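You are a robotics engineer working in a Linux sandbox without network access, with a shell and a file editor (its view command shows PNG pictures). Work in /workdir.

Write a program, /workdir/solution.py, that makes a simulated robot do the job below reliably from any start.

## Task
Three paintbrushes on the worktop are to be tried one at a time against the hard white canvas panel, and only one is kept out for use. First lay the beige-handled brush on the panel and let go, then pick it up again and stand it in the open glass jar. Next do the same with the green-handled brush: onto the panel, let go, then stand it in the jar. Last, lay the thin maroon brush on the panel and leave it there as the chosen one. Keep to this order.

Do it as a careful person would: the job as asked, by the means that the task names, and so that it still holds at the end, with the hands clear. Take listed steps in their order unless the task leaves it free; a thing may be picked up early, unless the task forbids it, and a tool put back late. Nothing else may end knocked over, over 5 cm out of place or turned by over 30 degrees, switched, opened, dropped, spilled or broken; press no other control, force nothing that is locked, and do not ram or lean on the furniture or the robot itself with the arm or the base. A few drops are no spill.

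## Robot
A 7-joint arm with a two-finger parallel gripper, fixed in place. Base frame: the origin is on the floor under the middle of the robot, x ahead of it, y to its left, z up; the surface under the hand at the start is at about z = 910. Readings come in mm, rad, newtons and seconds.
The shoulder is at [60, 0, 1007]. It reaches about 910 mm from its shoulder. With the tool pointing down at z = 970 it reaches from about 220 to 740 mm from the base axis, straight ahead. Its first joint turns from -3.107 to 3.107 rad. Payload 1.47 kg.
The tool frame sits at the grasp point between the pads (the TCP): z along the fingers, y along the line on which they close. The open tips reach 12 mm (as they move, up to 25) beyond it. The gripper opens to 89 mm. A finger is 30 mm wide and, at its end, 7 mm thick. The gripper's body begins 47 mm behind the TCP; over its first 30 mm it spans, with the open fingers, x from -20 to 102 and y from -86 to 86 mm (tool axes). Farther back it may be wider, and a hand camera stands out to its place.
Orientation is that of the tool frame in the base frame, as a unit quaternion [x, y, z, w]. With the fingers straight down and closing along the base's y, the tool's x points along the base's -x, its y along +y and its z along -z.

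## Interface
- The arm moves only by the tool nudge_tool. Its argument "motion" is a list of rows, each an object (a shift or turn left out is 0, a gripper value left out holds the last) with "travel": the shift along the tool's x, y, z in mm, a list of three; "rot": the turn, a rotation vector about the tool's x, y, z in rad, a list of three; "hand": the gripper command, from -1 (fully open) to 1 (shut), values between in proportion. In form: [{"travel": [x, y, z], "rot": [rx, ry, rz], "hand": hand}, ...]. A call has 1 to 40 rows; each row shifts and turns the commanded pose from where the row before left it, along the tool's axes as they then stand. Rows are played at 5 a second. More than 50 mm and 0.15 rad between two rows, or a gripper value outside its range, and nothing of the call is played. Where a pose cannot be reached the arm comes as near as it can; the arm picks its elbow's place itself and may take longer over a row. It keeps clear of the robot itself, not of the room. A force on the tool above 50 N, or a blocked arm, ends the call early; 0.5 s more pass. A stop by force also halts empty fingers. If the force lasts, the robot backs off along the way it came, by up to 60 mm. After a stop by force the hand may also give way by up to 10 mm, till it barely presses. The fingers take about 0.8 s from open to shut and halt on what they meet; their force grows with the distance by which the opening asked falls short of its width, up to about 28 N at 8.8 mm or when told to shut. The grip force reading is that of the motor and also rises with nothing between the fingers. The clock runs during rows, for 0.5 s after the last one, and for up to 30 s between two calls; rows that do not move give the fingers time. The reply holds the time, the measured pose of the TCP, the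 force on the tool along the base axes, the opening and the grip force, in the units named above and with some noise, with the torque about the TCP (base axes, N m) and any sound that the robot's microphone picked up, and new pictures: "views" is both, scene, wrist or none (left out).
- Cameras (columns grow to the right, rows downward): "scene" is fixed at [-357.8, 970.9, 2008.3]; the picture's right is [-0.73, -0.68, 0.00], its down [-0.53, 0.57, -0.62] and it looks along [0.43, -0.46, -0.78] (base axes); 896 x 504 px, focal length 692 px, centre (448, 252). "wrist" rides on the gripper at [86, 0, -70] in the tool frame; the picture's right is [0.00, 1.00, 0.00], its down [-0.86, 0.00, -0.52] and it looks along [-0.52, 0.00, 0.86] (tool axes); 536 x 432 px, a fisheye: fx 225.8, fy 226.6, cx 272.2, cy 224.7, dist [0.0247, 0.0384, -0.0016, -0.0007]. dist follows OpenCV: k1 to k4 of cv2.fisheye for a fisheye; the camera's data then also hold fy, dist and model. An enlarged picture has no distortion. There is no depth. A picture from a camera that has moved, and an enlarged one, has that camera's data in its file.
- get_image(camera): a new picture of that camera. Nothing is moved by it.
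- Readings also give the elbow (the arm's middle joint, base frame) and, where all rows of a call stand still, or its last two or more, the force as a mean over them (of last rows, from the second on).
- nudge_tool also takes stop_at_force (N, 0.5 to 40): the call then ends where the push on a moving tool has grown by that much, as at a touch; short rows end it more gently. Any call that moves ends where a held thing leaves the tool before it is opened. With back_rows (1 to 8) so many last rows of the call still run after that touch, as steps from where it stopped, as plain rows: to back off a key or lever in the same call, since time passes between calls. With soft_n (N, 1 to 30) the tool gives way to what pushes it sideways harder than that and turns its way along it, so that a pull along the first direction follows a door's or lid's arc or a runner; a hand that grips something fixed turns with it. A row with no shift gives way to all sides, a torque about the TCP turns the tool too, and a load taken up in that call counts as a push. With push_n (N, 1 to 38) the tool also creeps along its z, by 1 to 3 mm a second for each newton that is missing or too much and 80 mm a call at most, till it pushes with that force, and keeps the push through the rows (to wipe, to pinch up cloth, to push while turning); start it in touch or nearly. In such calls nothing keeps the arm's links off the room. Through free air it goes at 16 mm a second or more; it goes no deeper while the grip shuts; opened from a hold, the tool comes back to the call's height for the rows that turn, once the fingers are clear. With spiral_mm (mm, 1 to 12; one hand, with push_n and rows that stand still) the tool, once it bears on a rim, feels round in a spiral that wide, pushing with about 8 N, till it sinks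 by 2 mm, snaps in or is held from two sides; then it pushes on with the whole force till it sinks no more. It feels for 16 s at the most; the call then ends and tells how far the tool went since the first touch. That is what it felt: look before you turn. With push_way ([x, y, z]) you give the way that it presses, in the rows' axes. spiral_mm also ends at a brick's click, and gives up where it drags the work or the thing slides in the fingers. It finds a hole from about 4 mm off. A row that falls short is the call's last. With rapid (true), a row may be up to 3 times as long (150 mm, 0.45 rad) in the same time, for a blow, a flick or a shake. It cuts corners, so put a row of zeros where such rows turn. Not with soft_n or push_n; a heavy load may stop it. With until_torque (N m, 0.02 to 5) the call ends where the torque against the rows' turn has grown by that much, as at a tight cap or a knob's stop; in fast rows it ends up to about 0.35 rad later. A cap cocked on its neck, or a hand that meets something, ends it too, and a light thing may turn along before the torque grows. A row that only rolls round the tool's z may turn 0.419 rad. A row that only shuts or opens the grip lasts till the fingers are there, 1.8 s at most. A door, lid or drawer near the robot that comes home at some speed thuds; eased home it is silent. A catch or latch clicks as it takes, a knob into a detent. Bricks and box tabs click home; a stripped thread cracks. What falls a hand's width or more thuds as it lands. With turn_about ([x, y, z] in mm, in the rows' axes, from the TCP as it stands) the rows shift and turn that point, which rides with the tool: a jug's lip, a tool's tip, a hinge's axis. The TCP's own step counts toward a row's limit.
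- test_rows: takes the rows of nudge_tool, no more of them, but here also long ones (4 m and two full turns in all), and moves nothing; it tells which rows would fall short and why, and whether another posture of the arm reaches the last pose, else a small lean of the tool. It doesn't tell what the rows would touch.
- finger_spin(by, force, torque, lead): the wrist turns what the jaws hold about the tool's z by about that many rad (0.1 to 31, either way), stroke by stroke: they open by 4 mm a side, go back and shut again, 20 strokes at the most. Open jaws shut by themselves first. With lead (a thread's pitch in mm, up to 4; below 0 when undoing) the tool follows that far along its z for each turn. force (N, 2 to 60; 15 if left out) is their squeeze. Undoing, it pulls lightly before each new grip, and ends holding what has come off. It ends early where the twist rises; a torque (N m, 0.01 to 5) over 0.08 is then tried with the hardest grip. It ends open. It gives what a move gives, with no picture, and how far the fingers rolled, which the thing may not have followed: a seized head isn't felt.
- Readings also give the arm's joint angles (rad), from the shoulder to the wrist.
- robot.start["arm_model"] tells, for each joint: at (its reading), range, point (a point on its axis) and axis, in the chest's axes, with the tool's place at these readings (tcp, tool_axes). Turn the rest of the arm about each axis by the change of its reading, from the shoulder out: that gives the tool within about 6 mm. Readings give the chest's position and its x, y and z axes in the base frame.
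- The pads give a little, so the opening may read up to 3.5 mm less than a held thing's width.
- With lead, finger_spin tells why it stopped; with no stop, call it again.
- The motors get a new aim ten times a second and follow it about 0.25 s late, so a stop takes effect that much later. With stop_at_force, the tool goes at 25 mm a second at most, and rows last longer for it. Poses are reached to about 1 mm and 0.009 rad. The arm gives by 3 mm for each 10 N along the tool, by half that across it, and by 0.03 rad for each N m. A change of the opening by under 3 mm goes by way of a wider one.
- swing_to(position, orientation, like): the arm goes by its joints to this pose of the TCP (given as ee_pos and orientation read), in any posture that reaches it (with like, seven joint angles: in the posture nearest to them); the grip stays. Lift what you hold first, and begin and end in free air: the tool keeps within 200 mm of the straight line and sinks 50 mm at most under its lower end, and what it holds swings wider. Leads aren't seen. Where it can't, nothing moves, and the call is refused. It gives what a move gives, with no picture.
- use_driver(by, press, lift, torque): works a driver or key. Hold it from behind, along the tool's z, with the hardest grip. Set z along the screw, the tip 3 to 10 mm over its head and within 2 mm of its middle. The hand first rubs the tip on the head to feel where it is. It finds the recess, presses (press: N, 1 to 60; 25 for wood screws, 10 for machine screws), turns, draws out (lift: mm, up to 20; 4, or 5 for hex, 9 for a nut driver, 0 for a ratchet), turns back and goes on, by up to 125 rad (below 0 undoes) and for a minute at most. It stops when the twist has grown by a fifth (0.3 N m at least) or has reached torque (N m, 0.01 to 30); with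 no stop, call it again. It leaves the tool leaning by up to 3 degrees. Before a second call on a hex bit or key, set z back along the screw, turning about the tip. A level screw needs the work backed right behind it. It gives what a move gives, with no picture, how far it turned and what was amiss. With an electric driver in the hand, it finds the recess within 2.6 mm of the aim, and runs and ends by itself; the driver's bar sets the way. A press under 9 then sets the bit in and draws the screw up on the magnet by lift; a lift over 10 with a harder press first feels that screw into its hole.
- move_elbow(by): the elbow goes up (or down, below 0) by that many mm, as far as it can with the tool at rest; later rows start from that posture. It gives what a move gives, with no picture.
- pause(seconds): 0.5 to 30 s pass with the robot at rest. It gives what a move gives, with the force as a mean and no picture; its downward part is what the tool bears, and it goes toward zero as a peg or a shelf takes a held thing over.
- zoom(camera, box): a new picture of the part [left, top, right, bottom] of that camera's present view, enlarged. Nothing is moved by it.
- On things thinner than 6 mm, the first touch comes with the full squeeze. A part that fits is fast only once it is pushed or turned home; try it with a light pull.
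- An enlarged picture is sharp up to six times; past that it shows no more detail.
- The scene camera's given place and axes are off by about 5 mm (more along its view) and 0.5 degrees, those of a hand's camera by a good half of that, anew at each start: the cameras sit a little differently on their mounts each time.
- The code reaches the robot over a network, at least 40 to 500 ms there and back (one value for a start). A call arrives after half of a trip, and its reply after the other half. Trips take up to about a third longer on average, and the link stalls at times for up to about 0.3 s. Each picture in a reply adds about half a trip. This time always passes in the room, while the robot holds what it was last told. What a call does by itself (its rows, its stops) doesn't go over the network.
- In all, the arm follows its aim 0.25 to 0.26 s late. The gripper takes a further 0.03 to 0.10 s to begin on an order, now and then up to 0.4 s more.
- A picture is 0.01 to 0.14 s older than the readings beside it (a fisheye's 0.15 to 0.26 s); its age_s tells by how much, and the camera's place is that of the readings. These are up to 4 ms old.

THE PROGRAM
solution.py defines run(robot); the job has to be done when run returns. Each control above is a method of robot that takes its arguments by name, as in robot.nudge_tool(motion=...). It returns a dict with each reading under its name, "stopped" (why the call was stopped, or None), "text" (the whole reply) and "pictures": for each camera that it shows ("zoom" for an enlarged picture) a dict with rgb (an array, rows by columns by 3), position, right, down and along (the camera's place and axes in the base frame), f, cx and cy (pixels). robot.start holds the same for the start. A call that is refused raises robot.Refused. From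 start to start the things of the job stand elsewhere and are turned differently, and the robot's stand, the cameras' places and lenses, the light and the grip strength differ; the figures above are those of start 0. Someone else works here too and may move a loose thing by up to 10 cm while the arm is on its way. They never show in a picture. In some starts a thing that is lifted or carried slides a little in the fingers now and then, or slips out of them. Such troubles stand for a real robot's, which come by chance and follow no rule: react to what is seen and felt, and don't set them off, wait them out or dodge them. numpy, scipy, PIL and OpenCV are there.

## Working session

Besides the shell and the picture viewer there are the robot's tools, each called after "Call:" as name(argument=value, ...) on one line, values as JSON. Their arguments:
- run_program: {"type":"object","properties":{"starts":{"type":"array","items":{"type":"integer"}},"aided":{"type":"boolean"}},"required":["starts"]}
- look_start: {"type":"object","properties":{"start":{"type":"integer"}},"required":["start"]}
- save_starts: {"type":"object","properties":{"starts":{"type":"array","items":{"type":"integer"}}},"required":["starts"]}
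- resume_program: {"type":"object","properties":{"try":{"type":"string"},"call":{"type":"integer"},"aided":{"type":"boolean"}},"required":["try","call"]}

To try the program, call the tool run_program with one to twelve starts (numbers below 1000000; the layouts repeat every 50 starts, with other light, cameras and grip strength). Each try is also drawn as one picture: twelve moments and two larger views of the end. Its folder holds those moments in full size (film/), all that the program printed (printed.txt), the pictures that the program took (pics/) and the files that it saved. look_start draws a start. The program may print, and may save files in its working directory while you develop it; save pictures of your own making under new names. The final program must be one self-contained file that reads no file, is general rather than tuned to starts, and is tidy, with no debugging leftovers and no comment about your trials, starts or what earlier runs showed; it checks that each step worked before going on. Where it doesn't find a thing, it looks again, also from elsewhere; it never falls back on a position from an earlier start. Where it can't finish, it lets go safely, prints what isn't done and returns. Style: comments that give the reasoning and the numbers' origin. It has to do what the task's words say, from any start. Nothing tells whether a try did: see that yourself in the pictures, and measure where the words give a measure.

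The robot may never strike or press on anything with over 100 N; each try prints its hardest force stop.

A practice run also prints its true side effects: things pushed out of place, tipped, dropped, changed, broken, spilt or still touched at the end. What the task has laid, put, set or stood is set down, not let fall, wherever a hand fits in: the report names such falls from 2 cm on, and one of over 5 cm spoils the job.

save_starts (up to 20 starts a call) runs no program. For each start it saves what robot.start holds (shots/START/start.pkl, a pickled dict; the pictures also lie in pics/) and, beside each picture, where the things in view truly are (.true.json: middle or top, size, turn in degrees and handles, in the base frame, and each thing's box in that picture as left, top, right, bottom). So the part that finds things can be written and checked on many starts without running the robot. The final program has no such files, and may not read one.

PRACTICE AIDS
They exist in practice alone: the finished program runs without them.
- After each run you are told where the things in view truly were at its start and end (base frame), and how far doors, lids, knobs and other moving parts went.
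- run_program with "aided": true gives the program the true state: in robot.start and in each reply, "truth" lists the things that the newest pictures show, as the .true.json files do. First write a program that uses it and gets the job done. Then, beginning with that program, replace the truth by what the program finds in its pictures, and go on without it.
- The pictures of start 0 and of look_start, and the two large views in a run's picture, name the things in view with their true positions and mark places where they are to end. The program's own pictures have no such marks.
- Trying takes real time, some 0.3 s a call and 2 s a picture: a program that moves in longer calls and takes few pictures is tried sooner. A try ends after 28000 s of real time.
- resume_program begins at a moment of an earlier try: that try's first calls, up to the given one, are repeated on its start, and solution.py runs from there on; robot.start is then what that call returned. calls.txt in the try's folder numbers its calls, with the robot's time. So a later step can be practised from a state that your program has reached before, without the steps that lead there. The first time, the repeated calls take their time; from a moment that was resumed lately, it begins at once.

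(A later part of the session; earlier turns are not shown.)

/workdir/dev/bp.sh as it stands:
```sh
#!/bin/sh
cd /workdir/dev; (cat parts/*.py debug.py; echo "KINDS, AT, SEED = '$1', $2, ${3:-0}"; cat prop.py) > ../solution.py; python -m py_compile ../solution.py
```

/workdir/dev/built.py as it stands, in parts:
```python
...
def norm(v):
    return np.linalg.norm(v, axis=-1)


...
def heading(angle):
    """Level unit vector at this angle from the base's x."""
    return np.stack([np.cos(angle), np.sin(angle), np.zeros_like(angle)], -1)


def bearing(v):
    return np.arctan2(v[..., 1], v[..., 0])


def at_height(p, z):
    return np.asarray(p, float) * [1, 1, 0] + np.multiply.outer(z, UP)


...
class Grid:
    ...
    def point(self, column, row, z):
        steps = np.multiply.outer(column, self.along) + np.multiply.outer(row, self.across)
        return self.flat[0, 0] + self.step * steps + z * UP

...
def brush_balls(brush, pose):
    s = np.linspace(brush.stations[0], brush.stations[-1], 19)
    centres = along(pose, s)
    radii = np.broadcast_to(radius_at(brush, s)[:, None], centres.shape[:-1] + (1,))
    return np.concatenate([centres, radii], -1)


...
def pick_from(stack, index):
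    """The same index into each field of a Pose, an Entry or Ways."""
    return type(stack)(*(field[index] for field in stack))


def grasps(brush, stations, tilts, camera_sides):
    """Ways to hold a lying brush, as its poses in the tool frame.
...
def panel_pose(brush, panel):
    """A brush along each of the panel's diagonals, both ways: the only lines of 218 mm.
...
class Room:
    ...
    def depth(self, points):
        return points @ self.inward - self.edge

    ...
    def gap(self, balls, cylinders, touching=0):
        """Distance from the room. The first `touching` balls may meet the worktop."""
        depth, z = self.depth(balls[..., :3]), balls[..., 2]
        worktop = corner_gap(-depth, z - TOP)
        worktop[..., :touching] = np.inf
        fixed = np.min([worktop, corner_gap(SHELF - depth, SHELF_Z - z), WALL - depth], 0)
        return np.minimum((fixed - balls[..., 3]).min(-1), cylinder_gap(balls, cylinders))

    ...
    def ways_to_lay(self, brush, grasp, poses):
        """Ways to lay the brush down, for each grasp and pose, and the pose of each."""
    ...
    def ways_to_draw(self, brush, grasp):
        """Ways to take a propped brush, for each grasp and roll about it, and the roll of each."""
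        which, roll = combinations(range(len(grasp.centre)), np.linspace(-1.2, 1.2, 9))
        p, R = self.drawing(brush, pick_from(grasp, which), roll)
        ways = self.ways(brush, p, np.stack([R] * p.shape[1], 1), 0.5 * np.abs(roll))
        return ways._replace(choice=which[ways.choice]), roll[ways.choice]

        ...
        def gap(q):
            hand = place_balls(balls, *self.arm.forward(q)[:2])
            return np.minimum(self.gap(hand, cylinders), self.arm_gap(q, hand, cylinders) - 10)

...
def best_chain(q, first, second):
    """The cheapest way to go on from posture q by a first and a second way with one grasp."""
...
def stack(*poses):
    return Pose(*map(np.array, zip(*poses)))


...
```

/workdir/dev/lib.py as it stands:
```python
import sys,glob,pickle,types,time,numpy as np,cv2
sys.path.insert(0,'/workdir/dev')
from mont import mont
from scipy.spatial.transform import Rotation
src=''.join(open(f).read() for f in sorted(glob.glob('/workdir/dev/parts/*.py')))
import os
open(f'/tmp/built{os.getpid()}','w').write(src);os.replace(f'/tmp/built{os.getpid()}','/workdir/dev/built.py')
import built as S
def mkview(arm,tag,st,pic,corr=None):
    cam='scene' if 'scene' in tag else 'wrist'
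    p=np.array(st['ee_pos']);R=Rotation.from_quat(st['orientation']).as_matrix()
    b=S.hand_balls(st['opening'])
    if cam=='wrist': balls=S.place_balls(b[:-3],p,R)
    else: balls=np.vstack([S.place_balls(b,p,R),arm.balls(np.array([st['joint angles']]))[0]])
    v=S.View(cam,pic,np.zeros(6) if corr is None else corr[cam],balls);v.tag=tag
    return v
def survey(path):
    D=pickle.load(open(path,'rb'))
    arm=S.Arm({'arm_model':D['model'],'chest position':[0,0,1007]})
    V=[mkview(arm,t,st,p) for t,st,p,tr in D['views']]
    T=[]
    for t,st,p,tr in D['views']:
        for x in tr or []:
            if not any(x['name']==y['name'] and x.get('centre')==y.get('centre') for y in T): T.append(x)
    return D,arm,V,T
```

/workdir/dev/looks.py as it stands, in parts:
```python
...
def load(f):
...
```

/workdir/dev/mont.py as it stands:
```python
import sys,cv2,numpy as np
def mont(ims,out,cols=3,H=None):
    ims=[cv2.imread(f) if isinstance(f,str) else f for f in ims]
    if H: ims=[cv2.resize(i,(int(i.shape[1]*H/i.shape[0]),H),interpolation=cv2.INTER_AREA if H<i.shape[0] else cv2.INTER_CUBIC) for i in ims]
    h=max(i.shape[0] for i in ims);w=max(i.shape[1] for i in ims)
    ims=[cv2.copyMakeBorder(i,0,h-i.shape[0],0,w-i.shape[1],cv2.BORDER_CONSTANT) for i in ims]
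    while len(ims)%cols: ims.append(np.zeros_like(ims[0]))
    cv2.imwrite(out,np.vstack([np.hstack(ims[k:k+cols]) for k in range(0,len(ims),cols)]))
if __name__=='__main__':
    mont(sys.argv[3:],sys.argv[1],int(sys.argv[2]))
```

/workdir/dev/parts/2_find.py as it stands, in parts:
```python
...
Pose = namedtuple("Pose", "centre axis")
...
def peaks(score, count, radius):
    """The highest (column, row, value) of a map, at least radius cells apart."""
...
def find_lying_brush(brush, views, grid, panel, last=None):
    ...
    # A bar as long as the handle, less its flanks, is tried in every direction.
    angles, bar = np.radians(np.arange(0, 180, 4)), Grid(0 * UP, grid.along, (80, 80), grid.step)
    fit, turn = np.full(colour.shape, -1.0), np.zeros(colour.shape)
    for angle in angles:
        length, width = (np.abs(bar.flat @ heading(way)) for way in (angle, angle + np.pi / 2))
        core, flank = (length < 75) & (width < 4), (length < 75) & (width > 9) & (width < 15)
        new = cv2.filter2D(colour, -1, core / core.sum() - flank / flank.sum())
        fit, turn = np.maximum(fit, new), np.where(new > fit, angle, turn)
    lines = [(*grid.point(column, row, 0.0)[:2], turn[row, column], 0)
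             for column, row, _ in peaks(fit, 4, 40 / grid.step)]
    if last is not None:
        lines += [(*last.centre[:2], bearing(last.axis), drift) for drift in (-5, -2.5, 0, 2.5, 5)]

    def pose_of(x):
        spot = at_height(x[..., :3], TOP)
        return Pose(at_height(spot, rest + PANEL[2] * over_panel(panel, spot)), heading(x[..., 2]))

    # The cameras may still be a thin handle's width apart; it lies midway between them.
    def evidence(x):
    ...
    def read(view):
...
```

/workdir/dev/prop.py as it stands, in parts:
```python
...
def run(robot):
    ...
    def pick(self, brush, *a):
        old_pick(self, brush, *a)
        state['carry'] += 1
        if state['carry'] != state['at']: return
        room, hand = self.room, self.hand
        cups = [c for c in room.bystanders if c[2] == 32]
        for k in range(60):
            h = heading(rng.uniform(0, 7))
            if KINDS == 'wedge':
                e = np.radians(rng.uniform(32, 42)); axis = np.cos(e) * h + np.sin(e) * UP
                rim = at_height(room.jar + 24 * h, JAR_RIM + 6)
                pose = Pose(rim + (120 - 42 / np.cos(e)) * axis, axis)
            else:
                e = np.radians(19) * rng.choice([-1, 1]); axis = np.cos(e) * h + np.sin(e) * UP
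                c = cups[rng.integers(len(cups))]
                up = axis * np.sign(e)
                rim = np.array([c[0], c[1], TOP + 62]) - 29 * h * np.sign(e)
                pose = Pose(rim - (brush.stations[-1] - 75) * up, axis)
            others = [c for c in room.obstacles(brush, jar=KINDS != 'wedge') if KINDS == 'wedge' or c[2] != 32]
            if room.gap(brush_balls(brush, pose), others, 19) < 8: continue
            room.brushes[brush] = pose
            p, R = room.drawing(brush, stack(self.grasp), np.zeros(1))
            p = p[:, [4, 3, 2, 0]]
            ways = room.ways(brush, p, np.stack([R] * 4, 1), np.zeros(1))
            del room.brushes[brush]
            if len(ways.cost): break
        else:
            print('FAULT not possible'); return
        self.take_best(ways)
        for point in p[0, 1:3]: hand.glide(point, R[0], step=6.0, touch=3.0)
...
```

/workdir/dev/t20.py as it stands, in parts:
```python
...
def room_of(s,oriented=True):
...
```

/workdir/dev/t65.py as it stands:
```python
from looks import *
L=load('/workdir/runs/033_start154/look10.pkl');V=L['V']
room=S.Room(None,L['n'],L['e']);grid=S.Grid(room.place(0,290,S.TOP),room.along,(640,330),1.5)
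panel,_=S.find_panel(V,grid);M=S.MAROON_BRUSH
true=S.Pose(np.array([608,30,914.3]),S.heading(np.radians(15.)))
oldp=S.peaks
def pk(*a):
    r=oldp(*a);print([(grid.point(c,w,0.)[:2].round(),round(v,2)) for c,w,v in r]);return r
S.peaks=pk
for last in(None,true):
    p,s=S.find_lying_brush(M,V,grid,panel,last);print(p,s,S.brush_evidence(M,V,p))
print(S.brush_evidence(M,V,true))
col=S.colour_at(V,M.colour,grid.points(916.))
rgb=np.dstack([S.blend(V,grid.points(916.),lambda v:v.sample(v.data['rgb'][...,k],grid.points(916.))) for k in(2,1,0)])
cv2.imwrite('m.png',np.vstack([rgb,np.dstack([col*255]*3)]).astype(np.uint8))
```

```bash
cd /workdir/dev; python - <<'E'
f='parts/2_find.py';s=open(f).read()
a='''    lines = [(*grid.point(column, row, 0.0)[:2], turn[row, column], 0)
             for column, row, _ in peaks(fit, 4, 40 / grid.step)]
'''
b='''    # Ten places are followed up, as a rail that mirrors the red floor can take several.
    lines = [(*grid.point(column, row, 0.0)[:2], turn[row, column], 0)
             for column, row, _ in peaks(fit, 10, 40 / grid.step)]
'''
assert s.count(a)==1;open(f,'w').write(s.replace(a,b))
E
python t65.py | grep -v "^\["; cat > t67.py <<'E'
from lib import *
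import t20
B=S.BEIGE_BRUSH
for s in range(20):
    try: st,room=t20.room_of(s)
    except Exception as x: print(s,'skip');continue
    if room.jar is None or room.panel is None or len(room.brushes)<3: continue
    places=S.stack(room.brushes[B],S.pick_from(S.panel_pose(B,room.panel),0))
    G=S.grasps(B,*S.LAY_GRASPS);G=G._replace(centre=G.centre-(0,0,6))
    onward,_=room.ways_to_lay(B,G,places);out=''
    for a in range(0,360,45):
        h=S.heading(S.bearing(room.inward)+np.radians(a));e=np.radians(28);axis=np.cos(e)*h+np.sin(e)*S.UP
        pose=S.Pose(S.at_height(room.jar+24*h,S.JAR_RIM+6)+(120-48)*axis,axis)
        if room.gap(S.brush_balls(B,pose),room.bystanders,19)<0: out+='    x';continue
        room.brushes[B]=pose
        w,r=room.ways_to_draw(B,G);c=S.best_chain(None,w,onward).min(initial=np.inf)
        out+=' %4.1f'%c
    print('%2d r%.0f d%.0f'%(s,S.norm((room.jar-room.arm.shoulder)[:2]),room.depth(room.jar)),out,flush=True)
E
time python t67.py
```

```text
Pose(centre=array([607.76407525,  31.53593857, 914.3       ]), axis=array([0.96559553, 0.2600486 , 0.        ])) 0.49594843034913555 (np.float64(9.912485762776837), np.float64(0.4933271690233219))
Pose(centre=array([607.78123564,  31.43045633, 914.3       ]), axis=array([0.96530461, 0.26112641, 0.        ])) 0.4959769164316753 (np.float64(9.937708955469677), np.float64(0.49465657973430566))
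(np.float64(7.894398078184707), np.float64(0.4362697262735762))
 0 r597 d316   5.0  3.3  0.5  0.7  1.0  0.9  0.5  0.5
 1 r748 d352   1.5  1.5  1.0  0.9  1.3  1.5  0.9  0.8
 2 r716 d289   1.1  1.2  0.8  0.8  1.0  1.6  0.9  0.9
 3 r742 d327   1.3  1.3  0.8  0.7  1.0  1.5  0.8  0.7
 4 r514 d280   0.5    x  0.5  0.7  1.0  1.0  0.7  0.6
 5 r798 d327   2.4  2.8  1.5  0.8  1.2  1.8  1.2  1.2
 6 r744 d331   1.9  1.4  0.9  0.9  1.2  1.4  0.9    x
 7 r840 d573     x    x  5.7  inf    x  inf  2.1    x
 8 r640 d295   0.6  0.5  0.5  0.6  0.9  1.2  0.8    x
 9 r601 d196   0.6  0.5  0.5  0.6  0.9  1.2  0.9  0.7
10 r587 d139   0.3  0.3  0.5  0.7  0.9  1.0  0.7  0.4
11 r770 d350   1.9  1.8  1.2  0.9  1.2  1.3  0.8    x
12 r731 d367   1.3  1.3  0.8  0.8  1.3  1.6  1.0  0.9
13 r774 d346   1.7  1.9  1.1  0.7  1.1  1.5  0.9    x
14 r634 d333   3.6    x  0.9  1.0  1.3  0.9  0.6  0.6
15 r813 d392   2.7  3.2  1.9  0.9  1.3  1.8  1.2  1.4
16 r769 d359   1.7  1.9  0.9  0.8  1.3  1.4  0.9  0.8
17 r751 d364   1.5  1.7  1.1  1.1  1.5  1.5  1.3    x
18 r552 d264   0.5    x  0.5  0.7  1.0  0.8  0.5  0.5
19 r682 d325   1.0  0.8  0.5  0.6  1.0  1.1  0.7    x
real	1m4.702s
user	1m2.435s
sys	0m1.497s
```

```bash
cd /workdir/dev; sed -i 's/stack(self.grasp), np.zeros(1))/stack(self.grasp), rng.uniform(-1.2, 1.2, 1))/; s/for k in range(60)/for k in range(200)/' prop.py; ./bp.sh wedge "(2,4)" 1
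```

```text
(no output)
```

Call:
run_program(starts=[192,151,155,158,164], aided=true)

```text
start 192: the program ran to its end; ended at 372 s after 273 calls; force stops 0; side effects: none; picture: runs/034_start192/film.png
truly, at the start (base frame, mm): flat paintbrush middle [105.0, 488.0, 917.0], turned 69.0 degrees; small canvas panel middle [342.0, 262.0, 912.0], turned 145.0 degrees; brush jar top [151.0, 746.0, 914.0], turned -40.0 degrees; flat paintbrush middle [210.0, 592.0, 917.0], turned 135.0 degrees; short maroon paintbrush middle [486.0, 460.0, 914.0], turned -179.0 degrees
truly, at the end (base frame, mm): flat paintbrush middle [133.0, 759.0, 1023.0], turned 139.0 degrees; small canvas panel middle [348.0, 262.0, 912.0], turned 146.0 degrees; brush jar top [151.0, 746.0, 914.0], turned -40.0 degrees; flat paintbrush middle [167.0, 732.0, 1024.0], turned -62.0 degrees; short maroon paintbrush middle [349.0, 259.0, 918.0], turned 92.0 degrees; water mister trigger middle [423.0, 706.0, 1090.0], turned to -0.0 degrees (shut 0.0, open 20.0); water mister middle [405.0, 681.0, 1022.0], turned -125.0 degrees; glass jar middle [151.0, 746.0, 961.0], turned -40.0 degrees
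truly, parts that move: water mister trigger turns from 0 (shut) to 20 (open) degrees: -0 at the start, -0 to -0 on the way, -0 at the end; green paint pump head slides from 0 (shut) to 20 (open) mm: -0 at the start, -0 to -0 on the way, -0 at the end; tap spout turns from 0 (shut) to 60 (open) degrees: 0 at the start, 0 to 0 on the way, 0 at the end; tap lever turns from 0 (shut) to 40 (open) degrees: -0 at the start, -0 to -0 on the way, -0 at the end
276 FAULT not possible
370 Done: two brushes stand in the jar, the maroon one lies on the panel.

start 151: the program ran to its end; ended at 589 s after 379 calls; force stops 0; side effects: none; picture: runs/034_start151/film.png
truly, at the start (base frame, mm): flat paintbrush middle [140.0, 390.0, 917.0], turned 161.0 degrees; small canvas panel middle [375.0, 291.0, 912.0], turned -135.0 degrees; brush jar top [238.0, 727.0, 914.0], turned -155.0 degrees; flat paintbrush middle [276.0, 501.0, 917.0], turned 158.0 degrees; short maroon paintbrush middle [509.0, 414.0, 914.0], turned -76.0 degrees; rubber stamp middle [497.0, 108.0, 949.0], turned -45.0 degrees; water mister middle [441.0, 646.0, 1022.0], turned -125.0 degrees; water mister trigger middle [458.0, 671.0, 1090.0], turned to -0.0 degrees (shut 0.0, open 20.0); ink pad middle [585.0, 203.0, 918.0], turned -45.0 degrees; green paint pump head middle [706.0, 373.0, 1095.0], slid to -0.0 (shut 0.0, open 20.0); top sink unit drawer middle [430.0, 383.0, 787.0], slid to 0.0 (shut 0.0, open 475.0); mixing cup middle [558.0, 551.0, 936.0], turned 135.0 degrees; green paint pump middle [721.0, 388.0, 988.0], turned -45.0 degrees
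truly, at the end (base frame, mm): flat paintbrush middle [221.0, 742.0, 1023.0], turned 134.0 degrees; small canvas panel middle [376.0, 291.0, 912.0], turned -136.0 degrees; brush jar top [237.0, 727.0, 914.0], turned -155.0 degrees; flat paintbrush middle [216.0, 731.0, 1025.0], turned 140.0 degrees; short maroon paintbrush middle [377.0, 291.0, 918.0], turned -81.0 degrees; water mister trigger middle [458.0, 671.0, 1090.0], turned to -0.0 degrees (shut 0.0, open 20.0); water mister middle [441.0, 646.0, 1022.0], turned -125.0 degrees; glass jar middle [237.0, 727.0, 961.0], turned -155.0 degrees
truly, parts that move: water mister trigger turns from 0 (shut) to 20 (open) degrees: -0 at the start, -0 to -0 on the way, -0 at the end; green paint pump head slides from 0 (shut) to 20 (open) mm: -0 at the start, -0 to -0 on the way, -0 at the end; top sink unit drawer slides from 0 (shut) to 475 (open) mm: 0 at the start, 0 to 0 on the way, 0 at the end; tap spout turns from 0 (shut) to 60 (open) degrees: 0 at the start, 0 to 0 on the way, 0 at the end; second sink unit drawer slides from 0 (shut) to 475 (open) mm: 0 at the start, 0 to 0 on the way, 0 at the end; tap lever turns from 0 (shut) to 40 (open) degrees: -0 at the start, -0 to -0 on the way, -0 at the end
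186 FAULT wedge beige brush [ 182.  669. 1059.] [-0.58 -0.56  0.58]
186 Setback: the beige brush has slipped out of the fingers
586 Done: two brushes stand in the jar, the maroon one lies on the panel.

start 155: the program ran to its end; ended at 422 s after 273 calls; force stops 0; side effects: none; picture: runs/034_start155/film.png
truly, at the start (base frame, mm): flat paintbrush middle [93.0, 475.0, 917.0], turned 135.0 degrees; small canvas panel middle [324.0, 327.0, 912.0], turned -4.0 degrees; brush jar top [214.0, 783.0, 914.0], turned 44.0 degrees; flat paintbrush middle [212.0, 574.0, 917.0], turned 10.0 degrees; short maroon paintbrush middle [474.0, 474.0, 914.0], turned 130.0 degrees; glass jar middle [214.0, 783.0, 961.0], turned 44.0 degrees; water mister middle [441.0, 716.0, 1022.0], turned -125.0 degrees; water mister trigger middle [458.0, 741.0, 1090.0], turned to -0.0 degrees (shut 0.0, open 20.0); mixing cup middle [498.0, 561.0, 936.0], turned 135.0 degrees; top sink unit drawer middle [430.0, 453.0, 787.0], slid to 0.0 (shut 0.0, open 475.0)
truly, at the end (base frame, mm): flat paintbrush middle [194.0, 794.0, 1023.0], turned 154.0 degrees; small canvas panel middle [327.0, 328.0, 912.0], turned -4.0 degrees; brush jar top [214.0, 783.0, 914.0], turned 44.0 degrees; flat paintbrush middle [192.0, 782.0, 1025.0], turned 161.0 degrees; short maroon paintbrush middle [326.0, 327.0, 918.0], turned 122.0 degrees; water mister trigger middle [458.0, 741.0, 1090.0], turned to -0.0 degrees (shut 0.0, open 20.0); water mister middle [441.0, 716.0, 1022.0], turned -125.0 degrees; glass jar middle [214.0, 783.0, 961.0], turned 44.0 degrees; mixing cup middle [498.0, 561.0, 936.0], turned 135.0 degrees
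truly, parts that move: water mister trigger turns from 0 (shut) to 20 (open) degrees: -0 at the start, -0 to -0 on the way, -0 at the end; top sink unit drawer slides from 0 (shut) to 475 (open) mm: 0 at the start, 0 to 0 on the way, 0 at the end; green paint pump head slides from 0 (shut) to 20 (open) mm: -0 at the start, -0 to -0 on the way, -0 at the end; second sink unit drawer slides from 0 (shut) to 475 (open) mm: 0 at the start, 0 to 0 on the way, 0 at the end; tap spout turns from 0 (shut) to 60 (open) degrees: 0 at the start, 0 to 0 on the way, 0 at the end; tap lever turns from 0 (shut) to 40 (open) degrees: -0 at the start, -0 to -0 on the way, -0 at the end
310 FAULT not possible
418 Done: two brushes stand in the jar, the maroon one lies on the panel.

start 158: the program ran to its end; ended at 412 s after 274 calls; force stops 0; side effects: none; picture: runs/034_start158/film.png
truly, at the start (base frame, mm): flat paintbrush middle [1.0, 552.0, 917.0], turned 126.0 degrees; small canvas panel middle [233.0, 328.0, 912.0], turned 29.0 degrees; brush jar top [149.0, 634.0, 914.0], turned 18.0 degrees; flat paintbrush middle [111.0, 564.0, 917.0], turned 135.0 degrees; short maroon paintbrush middle [383.0, 407.0, 914.0], turned -74.0 degrees; water mister middle [334.0, 681.0, 1022.0], turned -125.0 degrees; water mister trigger middle [352.0, 706.0, 1090.0], turned to -0.0 degrees (shut 0.0, open 20.0); glass jar middle [149.0, 634.0, 961.0], turned 18.0 degrees; mixing cup middle [453.0, 587.0, 936.0], turned 135.0 degrees; green paint pump head middle [600.0, 409.0, 1095.0], slid to -0.0 (shut 0.0, open 20.0); top sink unit drawer middle [324.0, 418.0, 787.0], slid to 0.0 (shut 0.0, open 475.0); ink pad middle [479.0, 239.0, 918.0], turned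 -45.0 degrees; rubber stamp middle [391.0, 144.0, 949.0], turned -45.0 degrees; mixing cup middle [564.0, 549.0, 936.0], turned 135.0 degrees; green paint pump middle [615.0, 424.0, 988.0], turned -45.0 degrees; lid middle [247.0, 813.0, 917.0], turned 135.0 degrees
truly, at the end (base frame, mm): flat paintbrush middle [142.0, 655.0, 1023.0], turned 108.0 degrees; small canvas panel middle [233.0, 327.0, 912.0], turned 28.0 degrees; brush jar top [149.0, 634.0, 914.0], turned 18.0 degrees; flat paintbrush middle [151.0, 612.0, 1025.0], turned -113.0 degrees; short maroon paintbrush middle [235.0, 326.0, 918.0], turned -26.0 degrees; glass jar middle [149.0, 634.0, 961.0], turned 18.0 degrees; water mister trigger middle [352.0, 706.0, 1090.0], turned to -0.0 degrees (shut 0.0, open 20.0); water mister middle [334.0, 681.0, 1022.0], turned -125.0 degrees
truly, parts that move: water mister trigger turns from 0 (shut) to 20 (open) degrees: -0 at the start, -0 to -0 on the way, -0 at the end; green paint pump head slides from 0 (shut) to 20 (open) mm: -0 at the start, -0 to -0 on the way, -0 at the end; top sink unit drawer slides from 0 (shut) to 475 (open) mm: 0 at the start, 0 to 0 on the way, 0 at the end; second sink unit drawer slides from 0 (shut) to 475 (open) mm: 0 at the start, 0 to 0 on the way, 0 at the end
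305 FAULT not possible
409 Done: two brushes stand in the jar, the maroon one lies on the panel.

start 164: the program ran to its end; ended at 633 s after 426 calls; force stops 0; side effects: none; picture: runs/034_start164/film.png
truly, at the start (base frame, mm): flat paintbrush middle [203.0, 382.0, 917.0], turned 136.0 degrees; small canvas panel middle [377.0, 238.0, 912.0], turned -135.0 degrees; brush jar top [397.0, 537.0, 914.0], turned 52.0 degrees; flat paintbrush middle [168.0, 487.0, 917.0], turned 133.0 degrees; short maroon paintbrush middle [468.0, 381.0, 914.0], turned 167.0 degrees; rubber stamp middle [497.0, 108.0, 949.0], turned -45.0 degrees; ink pad middle [585.0, 203.0, 918.0], turned -45.0 degrees
truly, at the end (base frame, mm): flat paintbrush middle [400.0, 559.0, 1023.0], turned 82.0 degrees; small canvas panel middle [371.0, 234.0, 912.0], turned -135.0 degrees; brush jar top [396.0, 537.0, 914.0], turned 52.0 degrees; flat paintbrush middle [387.0, 557.0, 1025.0], turned 89.0 degrees; short maroon paintbrush middle [374.0, 235.0, 918.0], turned 171.0 degrees; glass jar middle [396.0, 537.0, 961.0], turned 52.0 degrees; rubber stamp middle [497.0, 108.0, 949.0], turned -45.0 degrees; ink pad middle [585.0, 203.0, 918.0], turned -45.0 degrees; water mister trigger middle [458.0, 671.0, 1090.0], turned to -0.0 degrees (shut 0.0, open 20.0); water mister middle [441.0, 646.0, 1022.0], turned -125.0 degrees; mixing cup middle [558.0, 495.0, 936.0], turned 116.0 degrees; green paint pump head middle [707.0, 321.0, 1095.0], slid to -0.0 (shut 0.0, open 20.0); top sink unit drawer middle [430.0, 383.0, 787.0], slid to 0.0 (shut 0.0, open 475.0)
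truly, parts that move: green paint pump head slides from 0 (shut) to 20 (open) mm: -0 at the start, -0 to -0 on the way, -0 at the end; water mister trigger turns from 0 (shut) to 20 (open) degrees: -0 at the start, -0 to -0 on the way, -0 at the end; top sink unit drawer slides from 0 (shut) to 475 (open) mm: 0 at the start, 0 to 0 on the way, 0 at the end; tap spout turns from 0 (shut) to 60 (open) degrees: 0 at the start, 0 to 0 on the way, 0 at the end; second sink unit drawer slides from 0 (shut) to 475 (open) mm: 0 at the start, 0 to 0 on the way, 0 at the end
181 FAULT wedge beige brush [ 469.  514. 1060.] [ 0.74 -0.24  0.62]
181 Setback: the beige brush has slipped out of the fingers
215 Setback: the beige brush can't be taken for the jar as it lies
631 Done: two brushes stand in the jar, the maroon one lies on the panel.
```

```bash
cd /workdir/runs; for s in 164; do echo == $s; awk '/FAULT/{f=1} f' 034_start$s/log.txt | grep -v "swing\|g_brush green\|g_brush maroo" | head -44 | cut -c1-170; done; cd ../dev; cat > t68.py <<'E'
from looks import *
L=load(sys.argv[1]);V=L['V']
ims=[v.data['rgb'][...,::-1] for v in V if not v.fisheye]
mont(ims,'m.png',4,260)
E
python t68.py /workdir/runs/034_start164/look10.pkl
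```

```text
== 164
 181.1 PRINT FAULT wedge beige brush [ 469.  514. 1060.] [ 0.74 -0.24  0.62]
 181.1 PRINT Setback: the beige brush has slipped out of the fingers
 182.4   nudge [480.5 452.3 1143.1] F [0.5 0.1 0.0] open 32.1 0.1 
 185.7 TAKE_STOCK
 192.2   nudge [576.8 67.7 1195.0] F [0.7 -0.6 -0.1] open 88.7 0.1 
 214.6   look10
 214.6   panel 0.45 [371 236 914] yaw 45 err [-1 -2 2] yaw -135 tilt 0
 214.6   jar 0.47 [397 538 910] err [1 1 0] yaw 52 tilt 0
 214.6   lying_brush beige 0.71 [539 586 917] yaw 4 tilt 0 err [-0 1 -0] yaw 4 tilt 148
 214.6   standing_brush beige -0.01 [409 517 1021] yaw -69 tilt 63 err [-130 -68 104] yaw 4 tilt 148
 214.6   ropped_brush beige 0.29 [556 588 918] yaw -175 tilt -10 err [17 3 1] yaw 4 tilt 148
 214.6   ropped_brush beige 0.29 [556 588 918] yaw -176 tilt -10 err [17 3 1] yaw 4 tilt 148
 214.6 STAND_IN_JAR beige brush
 214.6 PRINT Setback: the beige brush can't be taken for the jar as it lies
 248.4 TAKE_STOCK
 270.4   look11
 270.4   panel 0.45 [371 237 914] yaw 45 err [-1 -1 2] yaw -135 tilt 0
 270.4   jar 0.47 [397 538 910] err [1 1 0] yaw 52 tilt 0
 270.4   lying_brush beige 0.71 [539 586 917] yaw 4 tilt 0 err [0 1 -0] yaw 4 tilt 148
 270.4   standing_brush beige -0.01 [379 529 1023] yaw -135 tilt 65 err [-160 -56 106] yaw 4 tilt 148
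 270.4   ropped_brush beige 0.29 [554 589 918] yaw -176 tilt -10 err [15 4 1] yaw 4 tilt 148
 270.4   ropped_brush beige 0.29 [554 589 918] yaw -176 tilt -10 err [15 4 1] yaw 4 tilt 148
 270.4 TRY_ON_PANEL beige brush
 303.6   nudge [577.0 67.2 1195.4] F [0.7 -0.9 0.3] open 31.5 0.0 
 311.5   look12
 311.5   lying_brush beige 0.73 [540 587 917] yaw 4 tilt 0 err [1 2 -0] yaw 4 tilt 148
 315.7   look13
 315.7   lying_brush beige 0.76 [539 586 917] yaw 3 tilt 0 err [0 1 -0] yaw 4 tilt 148
 324.6   nudge [524.6 581.0 940.5] F [-0.2 0.4 0.8] open 31.5 0.3 stopped in row 10: TOUCH
 329.2   nudge [524.9 580.7 938.9] F [0.4 -1.6 1.6] open 12.4 27.9 
 333.4   look14
 333.4   held_brush beige 0.90 station -9 (slid -2) pivot 1.2 yaw 4 tilt 1 err [-2 0 -1] yaw 3 tilt 140 TRUE-in-hand [10.3 0.0 25.3]
 345.3   look15
 345.3   held_brush beige 0.57 station 1 (slid -10) pivot 1.4 yaw 98 tilt 1 err [1 -12 6] yaw 99 tilt 153 TRUE-in-hand [9.7 0.5 29.2]
 345.3   panel 0.38 [370 237 914] yaw 45 err [-2 -1 2] yaw -135 tilt 0
 350.2   look16
 350.2   held_brush beige 0.56 station -8 (slid 9) pivot -0.1 yaw 100 tilt -0 err [1 -3 11] yaw 100 tilt 153 TRUE-in-hand [9.9 -0.1 29.2]
 350.2   panel 0.32 [372 238 914] yaw 46 err [-0 0 2] yaw -135 tilt 0
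 358.4   nudge [375.8 211.9 945.5] F [0.1 -0.1 0.6] open 11.4 27.8 stopped in row 3: TOUCH
 360.7   nudge [375.8 212.0 945.5] F [-0.3 0.3 -0.4] open 31.8 0.1 
 364.8   look17
 364.8   panel 0.34 [371 233 914] yaw 45 err [-1 -1 2] yaw -135 tilt 0
 364.8   lying_brush beige 0.88 [372 227 921] yaw 100 tilt 0 err [-2 1 -0] yaw 101 tilt 153
 364.8 STAND_IN_JAR beige brush
```

```bash
cd /workdir/dev; ./bp.sh cup "(1,3,5,5)" 2
```

```text
(no output)
```

Call:
run_program(starts=[160,162,168,169,171], aided=true)

```text
start 160: the program ran to its end; ended at 602 s after 384 calls; force stops 0; side effects: none; picture: runs/035_start160/film.png
truly, at the start (base frame, mm): flat paintbrush middle [82.0, 554.0, 917.0], turned 135.0 degrees; small canvas panel middle [340.0, 424.0, 912.0], turned -110.0 degrees; flat paintbrush middle [137.0, 744.0, 917.0], turned 47.0 degrees; short maroon paintbrush middle [443.0, 602.0, 914.0], turned 133.0 degrees; glass jar middle [151.0, 580.0, 961.0], turned 36.0 degrees
truly, at the end (base frame, mm): flat paintbrush middle [161.0, 600.0, 1023.0], turned 53.0 degrees; small canvas panel middle [341.0, 423.0, 912.0], turned -110.0 degrees; flat paintbrush middle [170.0, 591.0, 1024.0], turned 46.0 degrees; short maroon paintbrush middle [339.0, 426.0, 918.0], turned -165.0 degrees; glass jar middle [151.0, 580.0, 961.0], turned 36.0 degrees; water mister trigger middle [458.0, 741.0, 1090.0], turned to -0.0 degrees (shut 0.0, open 20.0); water mister middle [441.0, 716.0, 1022.0], turned -125.0 degrees; mixing cup middle [487.0, 641.0, 936.0], turned 135.0 degrees; green paint pump head middle [635.0, 464.0, 1095.0], slid to -0.0 (shut 0.0, open 20.0)
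truly, parts that move: water mister trigger turns from 0 (shut) to 20 (open) degrees: -0 at the start, -0 to -0 on the way, -0 at the end; green paint pump head slides from 0 (shut) to 20 (open) mm: -0 at the start, -0 to -0 on the way, -0 at the end; tap lever turns from 0 (shut) to 40 (open) degrees: -0 at the start, -0 to -0 on the way, -0 at the end; tap spout turns from 0 (shut) to 60 (open) degrees: 0 at the start, 0 to 0 on the way, 0 at the end
116 FAULT cup beige brush [539. 561. 957.] [-0.77 -0.55 -0.33]
116 Setback: the beige brush has slipped out of the fingers
599 Done: two brushes stand in the jar, the maroon one lies on the panel.

start 162: the program ran to its end; ended at 492 s after 349 calls; force stops 0; side effects: none; picture: runs/035_start162/film.png
truly, at the start (base frame, mm): flat paintbrush middle [49.0, 452.0, 917.0], turned 138.0 degrees; small canvas panel middle [310.0, 275.0, 912.0], turned -97.0 degrees; brush jar top [187.0, 720.0, 914.0], turned -5.0 degrees; flat paintbrush middle [120.0, 537.0, 917.0], turned 143.0 degrees; short maroon paintbrush middle [474.0, 408.0, 914.0], turned 141.0 degrees; water mister middle [405.0, 610.0, 1022.0], turned -125.0 degrees; water mister trigger middle [423.0, 635.0, 1090.0], turned to -0.0 degrees (shut 0.0, open 20.0); mixing cup middle [471.0, 516.0, 936.0], turned 135.0 degrees; glass jar middle [187.0, 720.0, 961.0], turned -5.0 degrees; rubber stamp middle [462.0, 73.0, 949.0], turned -45.0 degrees
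truly, at the end (base frame, mm): flat paintbrush middle [168.0, 732.0, 1024.0], turned 138.0 degrees; small canvas panel middle [313.0, 281.0, 912.0], turned -95.0 degrees; brush jar top [187.0, 720.0, 914.0], turned -5.0 degrees; flat paintbrush middle [202.0, 704.0, 1024.0], turned -63.0 degrees; short maroon paintbrush middle [312.0, 280.0, 918.0], turned 138.0 degrees; water mister trigger middle [422.0, 636.0, 1090.0], turned to -0.0 degrees (shut 0.0, open 20.0); water mister middle [405.0, 610.0, 1022.0], turned -123.0 degrees; glass jar middle [187.0, 720.0, 961.0], turned -5.0 degrees; mixing cup middle [471.0, 516.0, 936.0], turned 135.0 degrees
truly, parts that move: water mister trigger turns from 0 (shut) to 20 (open) degrees: -0 at the start, -0 to -0 on the way, -0 at the end; tap spout turns from 0 (shut) to 60 (open) degrees: 0 at the start, 0 to 0 on the way, 0 at the end; green paint pump head slides from 0 (shut) to 20 (open) mm: -0 at the start, -0 to -0 on the way, -0 at the end; tap lever turns from 0 (shut) to 40 (open) degrees: -0 at the start, -0 to -0 on the way, -0 at the end
369 FAULT cup maroon brush [421. 499. 964.] [-0.9  -0.28 -0.33]
369 Setback: the maroon brush has slipped out of the fingers
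490 Done: two brushes stand in the jar, the maroon one lies on the panel.

start 168: the program ran to its end; ended at 509 s after 388 calls; force stops 0; side effects: none; picture: runs/035_start168/film.png
truly, at the start (base frame, mm): flat paintbrush middle [103.0, 407.0, 917.0], turned 143.0 degrees; small canvas panel middle [293.0, 279.0, 912.0], turned -135.0 degrees; brush jar top [379.0, 450.0, 914.0], turned 174.0 degrees; flat paintbrush middle [137.0, 546.0, 917.0], turned 154.0 degrees; short maroon paintbrush middle [463.0, 408.0, 914.0], turned 43.0 degrees; rubber stamp middle [462.0, 144.0, 949.0], turned -45.0 degrees; ink pad middle [550.0, 239.0, 918.0], turned -45.0 degrees; green paint pump head middle [623.0, 361.0, 1095.0], slid to -0.0 (shut 0.0, open 20.0); glass jar middle [379.0, 450.0, 961.0], turned 174.0 degrees
truly, at the end (base frame, mm): flat paintbrush middle [370.0, 470.0, 1023.0], turned 117.0 degrees; small canvas panel middle [300.0, 280.0, 912.0], turned -135.0 degrees; brush jar top [379.0, 450.0, 914.0], turned 174.0 degrees; flat paintbrush middle [361.0, 462.0, 1025.0], turned 121.0 degrees; short maroon paintbrush middle [299.0, 276.0, 918.0], turned 100.0 degrees; glass jar middle [379.0, 450.0, 961.0], turned 174.0 degrees; green paint pump head middle [623.0, 361.0, 1095.0], slid to -0.0 (shut 0.0, open 20.0); rubber stamp middle [462.0, 144.0, 949.0], turned -45.0 degrees; ink pad middle [550.0, 239.0, 918.0], turned -45.0 degrees; mixing cup middle [476.0, 539.0, 936.0], turned 136.0 degrees; green paint pump middle [638.0, 376.0, 988.0], turned -45.0 degrees; water mister trigger middle [423.0, 706.0, 1090.0], turned to -0.0 degrees (shut 0.0, open 20.0); water mister middle [405.0, 681.0, 1022.0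], turned -125.0 degrees; mixing cup middle [586.0, 501.0, 936.0], turned 135.0 degrees
truly, parts that move: green paint pump head slides from 0 (shut) to 20 (open) mm: -0 at the start, -0 to -0 on the way, -0 at the end; water mister trigger turns from 0 (shut) to 20 (open) degrees: -0 at the start, -0 to -0 on the way, -0 at the end
231 FAULT cup green brush [478. 468. 957.] [-0.04  0.94  0.33]
231 Setback: the green brush has slipped out of the fingers
508 Done: two brushes stand in the jar, the maroon one lies on the panel.

start 169: the program ran to its end; ended at 550 s after 352 calls; force stops 0; side effects: none; picture: runs/035_start169/film.png
truly, at the start (base frame, mm): flat paintbrush middle [177.0, 488.0, 917.0], turned 135.0 degrees; small canvas panel middle [388.0, 298.0, 912.0], turned 130.0 degrees; brush jar top [274.0, 647.0, 914.0], turned 62.0 degrees; flat paintbrush middle [275.0, 519.0, 917.0], turned 139.0 degrees; short maroon paintbrush middle [557.0, 422.0, 914.0], turned 50.0 degrees; glass jar middle [274.0, 647.0, 961.0], turned 62.0 degrees
truly, at the end (base frame, mm): flat paintbrush middle [273.0, 669.0, 1023.0], turned 98.0 degrees; small canvas panel middle [391.0, 297.0, 912.0], turned 130.0 degrees; brush jar top [274.0, 647.0, 914.0], turned 62.0 degrees; flat paintbrush middle [481.0, 641.0, 917.0], turned 61.0 degrees; short maroon paintbrush middle [557.0, 422.0, 914.0], turned 50.0 degrees; rubber stamp middle [497.0, 108.0, 949.0], turned -45.0 degrees; ink pad middle [585.0, 203.0, 918.0], turned -45.0 degrees; water mister trigger middle [458.0, 671.0, 1090.0], turned to -0.0 degrees (shut 0.0, open 20.0); water mister middle [441.0, 646.0, 1022.0], turned -125.0 degrees; glass jar middle [274.0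, 647.0, 961.0], turned 62.0 degrees; green paint pump head middle [730.0, 397.0, 1095.0], slid to -0.0 (shut 0.0, open 20.0)
truly, parts that move: water mister trigger turns from 0 (shut) to 20 (open) degrees: -0 at the start, -0 to -0 on the way, -0 at the end; tap spout turns from 0 (shut) to 60 (open) degrees: 0 at the start, 0 to 0 on the way, 0 at the end; green paint pump head slides from 0 (shut) to 20 (open) mm: -0 at the start, -0 to -0 on the way, -0 at the end
239 FAULT cup green brush [509. 568. 957.] [0.94 0.06 0.33]
239 Setback: the green brush has slipped out of the fingers
305 Setback: no free way for the arm
364 Setback: no free way for the arm
425 Setback: no free way for the arm
484 Setback: no free way for the arm
544 Setback: no free way for the arm
550 Not done: the green brush is still to be laid on the panel; the green brush is still to be stood in the jar; the maroon brush is still to be laid on the panel

start 171: the program ran to its end; ended at 531 s after 354 calls; force stops 0; side effects: none; picture: runs/035_start171/film.png
truly, at the start (base frame, mm): flat paintbrush middle [198.0, 431.0, 917.0], turned 128.0 degrees; small canvas panel middle [374.0, 226.0, 912.0], turned -140.0 degrees; brush jar top [240.0, 719.0, 914.0], turned -24.0 degrees; flat paintbrush middle [194.0, 569.0, 917.0], turned 137.0 degrees; short maroon paintbrush middle [395.0, 438.0, 914.0], turned 177.0 degrees; rubber stamp middle [497.0, 108.0, 949.0], turned -45.0 degrees; ink pad middle [585.0, 203.0, 918.0], turned -45.0 degrees; green paint pump head middle [658.0, 370.0, 1095.0], slid to -0.0 (shut 0.0, open 20.0)
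truly, at the end (base frame, mm): flat paintbrush middle [222.0, 732.0, 1023.0], turned 136.0 degrees; small canvas panel middle [373.0, 225.0, 912.0], turned -140.0 degrees; brush jar top [240.0, 719.0, 914.0], turned -24.0 degrees; flat paintbrush middle [616.0, 405.0, 917.0], turned 38.0 degrees; short maroon paintbrush middle [395.0, 438.0, 914.0], turned 177.0 degrees; green paint pump head middle [658.0, 370.0, 1095.0], slid to -0.0 (shut 0.0, open 20.0); rubber stamp middle [497.0, 108.0, 949.0], turned -45.0 degrees; ink pad middle [585.0, 203.0, 918.0], turned -45.0 degrees; mixing cup middle [510.0, 548.0, 936.0], turned 135.0 degrees; water mister trigger middle [458.0, 671.0, 1090.0], turned to -0.0 degrees (shut 0.0, open 20.0); water mister middle [441.0, 646.0, 1022.0], turned -125.0 degrees; green paint pump middle [672.0, 385.0, 988.0], turned -45.0 degrees
truly, parts that move: green paint pump head slides from 0 (shut) to 20 (open) mm: -0 at the start, -0 to -0 on the way, -0 at the end; water mister trigger turns from 0 (shut) to 20 (open) degrees: -0 at the start, -0 to -0 on the way, -0 at the end; tap spout turns from 0 (shut) to 60 (open) degrees: 0 at the start, 0 to 0 on the way, 0 at the end; tap lever turns from 0 (shut) to 40 (open) degrees: -0 at the start, -0 to -0 on the way, -0 at the end
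232 FAULT cup green brush [575. 449. 957.] [0.57 0.76 0.33]
232 Setback: the green brush has slipped out of the fingers
293 Setback: no free way for the arm
353 Setback: no free way for the arm
412 Setback: no free way for the arm
470 Setback: no free way for the arm
526 Setback: no free way for the arm
531 Not done: the green brush is still to be laid on the panel; the green brush is still to be stood in the jar; the maroon brush is still to be laid on the panel
```

```bash
cd /workdir/runs; for s in 160 162 168 169 171; do echo == $s; awk '/FAULT/{f=1} f' 035_start$s/log.txt | grep -v "swing\|standing\|look\|nudge.*[0-9] $\|panel 0\|jar 0" | head -12 | cut -c1-150; done; cd ../dev; python - <<'E'
import cv2,glob
from mont import mont
ims=[]
for s in (169,171):
    f=sorted(glob.glob(f'/workdir/runs/035_start{s}/pics/*zoom.png'))[-12:]
    ims+=[cv2.imread(x) for x in f[0::2]]
mont(ims,'m.png',6,200)
E
```

```text
== 160
 116.3 PRINT FAULT cup beige brush [539. 561. 957.] [-0.77 -0.55 -0.33]
 116.3 PRINT Setback: the beige brush has slipped out of the fingers
 121.2 TAKE_STOCK
 153.3   lying_brush beige 0.27 [531 582 917] yaw -134 tilt 0 err [-9 20 -36] yaw -144 tilt 22
 153.3   ropped_brush beige 0.96 [540 563 952] yaw -145 tilt -19 err [0 1 -1] yaw -144 tilt 22
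 153.3   ropped_brush beige 0.96 [540 563 952] yaw -145 tilt -19 err [0 1 -1] yaw -144 tilt 22
 153.3   lying_brush green 0.86 [138 745 917] yaw 46 tilt 0 err [1 1 -0] yaw 47 tilt 0
 153.3   lying_brush maroo 0.79 [444 603 914] yaw 133 tilt 0 err [1 1 0] yaw 133 tilt 1
 153.3 LAY_FLAT beige brush
 194.2   ropped_brush beige 0.90 [540 563 952] yaw -145 tilt -20 err [-0 1 -1] yaw -144 tilt 22
 210.1   held_brush beige 0.80 station 22 (slid -0) pivot 0.8 yaw -144 tilt -19 err [1 1 -1] yaw -145 tilt 23 TRUE-in-hand [-20.1 -0.3 24.0]
 210.1 PUT_ASIDE
== 162
 369.4 PRINT FAULT cup maroon brush [421. 499. 964.] [-0.9  -0.28 -0.33]
 369.4 PRINT Setback: the maroon brush has slipped out of the fingers
 374.0 TAKE_STOCK
 398.7   lying_brush beige 0.09 [325 64 917] yaw -45 tilt 0 err [-71 -483 3] yaw -147 tilt 18
 398.7   lying_brush green -0.01 [627 450 917] yaw -109 tilt 0 err [231 -97 3] yaw -147 tilt 18
 398.7   lying_brush maroo 0.64 [398 547 914] yaw -147 tilt 0 err [2 -0 0] yaw -147 tilt 18
 398.7   ropped_brush maroo -0.01 [140 323 993] yaw -55 tilt 54 err [-256 -224 79] yaw -147 tilt 18
 398.7   ropped_brush maroo -0.01 [140 323 993] yaw -55 tilt 54 err [-256 -224 79] yaw -147 tilt 18
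 398.7 TRY_ON_PANEL maroon brush
 439.4   lying_brush maroo 0.61 [395 545 914] yaw -147 tilt 0 err [-1 -2 0] yaw -147 tilt 18
 443.1   lying_brush maroo 0.46 [396 546 914] yaw -147 tilt 0 err [-0 -1 0] yaw -147 tilt 18
 451.3   nudge [368.4 528.2 939.0] F [-0.7 -0.1 0.9] open 31.7 0.2 stopped in row 11: TOUCH
== 168
 230.9 PRINT FAULT cup green brush [478. 468. 957.] [-0.04  0.94  0.33]
 230.9 PRINT Setback: the green brush has slipped out of the fingers
 235.0 TAKE_STOCK
 258.1   lying_brush beige 0.23 [483 341 917] yaw -41 tilt 0 err [20 -67 3] yaw 43 tilt 1
 258.1   lying_brush green 0.11 [489 468 917] yaw -91 tilt 0 err [9 10 -34] yaw 92 tilt 20
 258.1   ropped_brush green 0.74 [480 455 949] yaw 92 tilt 18 err [0 -3 -2] yaw 92 tilt 20
 258.1   ropped_brush green 0.78 [480 458 951] yaw 93 tilt 19 err [-0 -0 -0] yaw 92 tilt 20
 258.1   lying_brush maroo 0.56 [462 410 914] yaw 43 tilt 0 err [-1 2 0] yaw 43 tilt 1
 258.1 LAY_FLAT green brush
 299.7   ropped_brush green 0.85 [482 457 949] yaw 92 tilt 19 err [2 -1 -2] yaw 92 tilt 20
 313.3   held_brush green 0.83 station 16 (slid 1) pivot 1.3 yaw 93 tilt 18 err [-0 -0 -1] yaw 92 tilt 20 TRUE-in-hand [15.1 -0.4 21.2]
 313.3 PUT_ASIDE
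== 169
 239.2 PRINT FAULT cup green brush [509. 568. 957.] [0.94 0.06 0.33]
 239.2 PRINT Setback: the green brush has slipped out of the fingers
 243.5 TAKE_STOCK
 271.9   lying_brush beige 0.34 [192 802 917] yaw 114 tilt 0 err [-81 133 -106] yaw 98 tilt 68
 271.9   lying_brush green 0.67 [481 641 917] yaw 60 tilt 0 err [-0 0 -0] yaw 61 tilt 175
 271.9   ropped_brush green 0.32 [503 530 997] yaw 134 tilt -46 err [22 -111 80] yaw 61 tilt 175
 271.9   ropped_brush green 0.26 [475 560 955] yaw 131 tilt -45 err [-6 -81 38] yaw 61 tilt 175
 271.9   lying_brush maroo 0.75 [558 421 914] yaw 50 tilt 0 err [1 -1 0] yaw 50 tilt 1
 271.9 TRY_ON_PANEL green brush
 305.1 PRINT Setback: no free way for the arm
 307.6 TAKE_STOCK
 330.7   lying_brush beige 0.34 [193 800 917] yaw 114 tilt 0 err [-80 131 -106] yaw 98 tilt 68
== 171
 232.3 PRINT FAULT cup green brush [575. 449. 957.] [0.57 0.76 0.33]
 232.3 PRINT Setback: the green brush has slipped out of the fingers
 236.6 TAKE_STOCK
 259.8   lying_brush beige 0.39 [130 837 917] yaw 132 tilt 0 err [-92 105 -106] yaw 136 tilt 66
 259.8   lying_brush green 0.40 [616 402 917] yaw -145 tilt 0 err [-0 -3 -0] yaw 38 tilt 145
 259.8   ropped_brush green 0.31 [572 366 922] yaw 42 tilt -10 err [-44 -39 5] yaw 38 tilt 145
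 259.8   ropped_brush green 0.32 [571 366 921] yaw 42 tilt -10 err [-45 -39 4] yaw 38 tilt 145
 259.8   lying_brush maroo 0.75 [393 435 914] yaw 176 tilt 0 err [-2 -3 0] yaw 177 tilt 1
 259.8 TRY_ON_PANEL green brush
 292.7 PRINT Setback: no free way for the arm
 295.4 TAKE_STOCK
 320.0   lying_brush beige 0.38 [130 837 917] yaw 132 tilt 0 err [-92 105 -106] yaw 136 tilt 66
```

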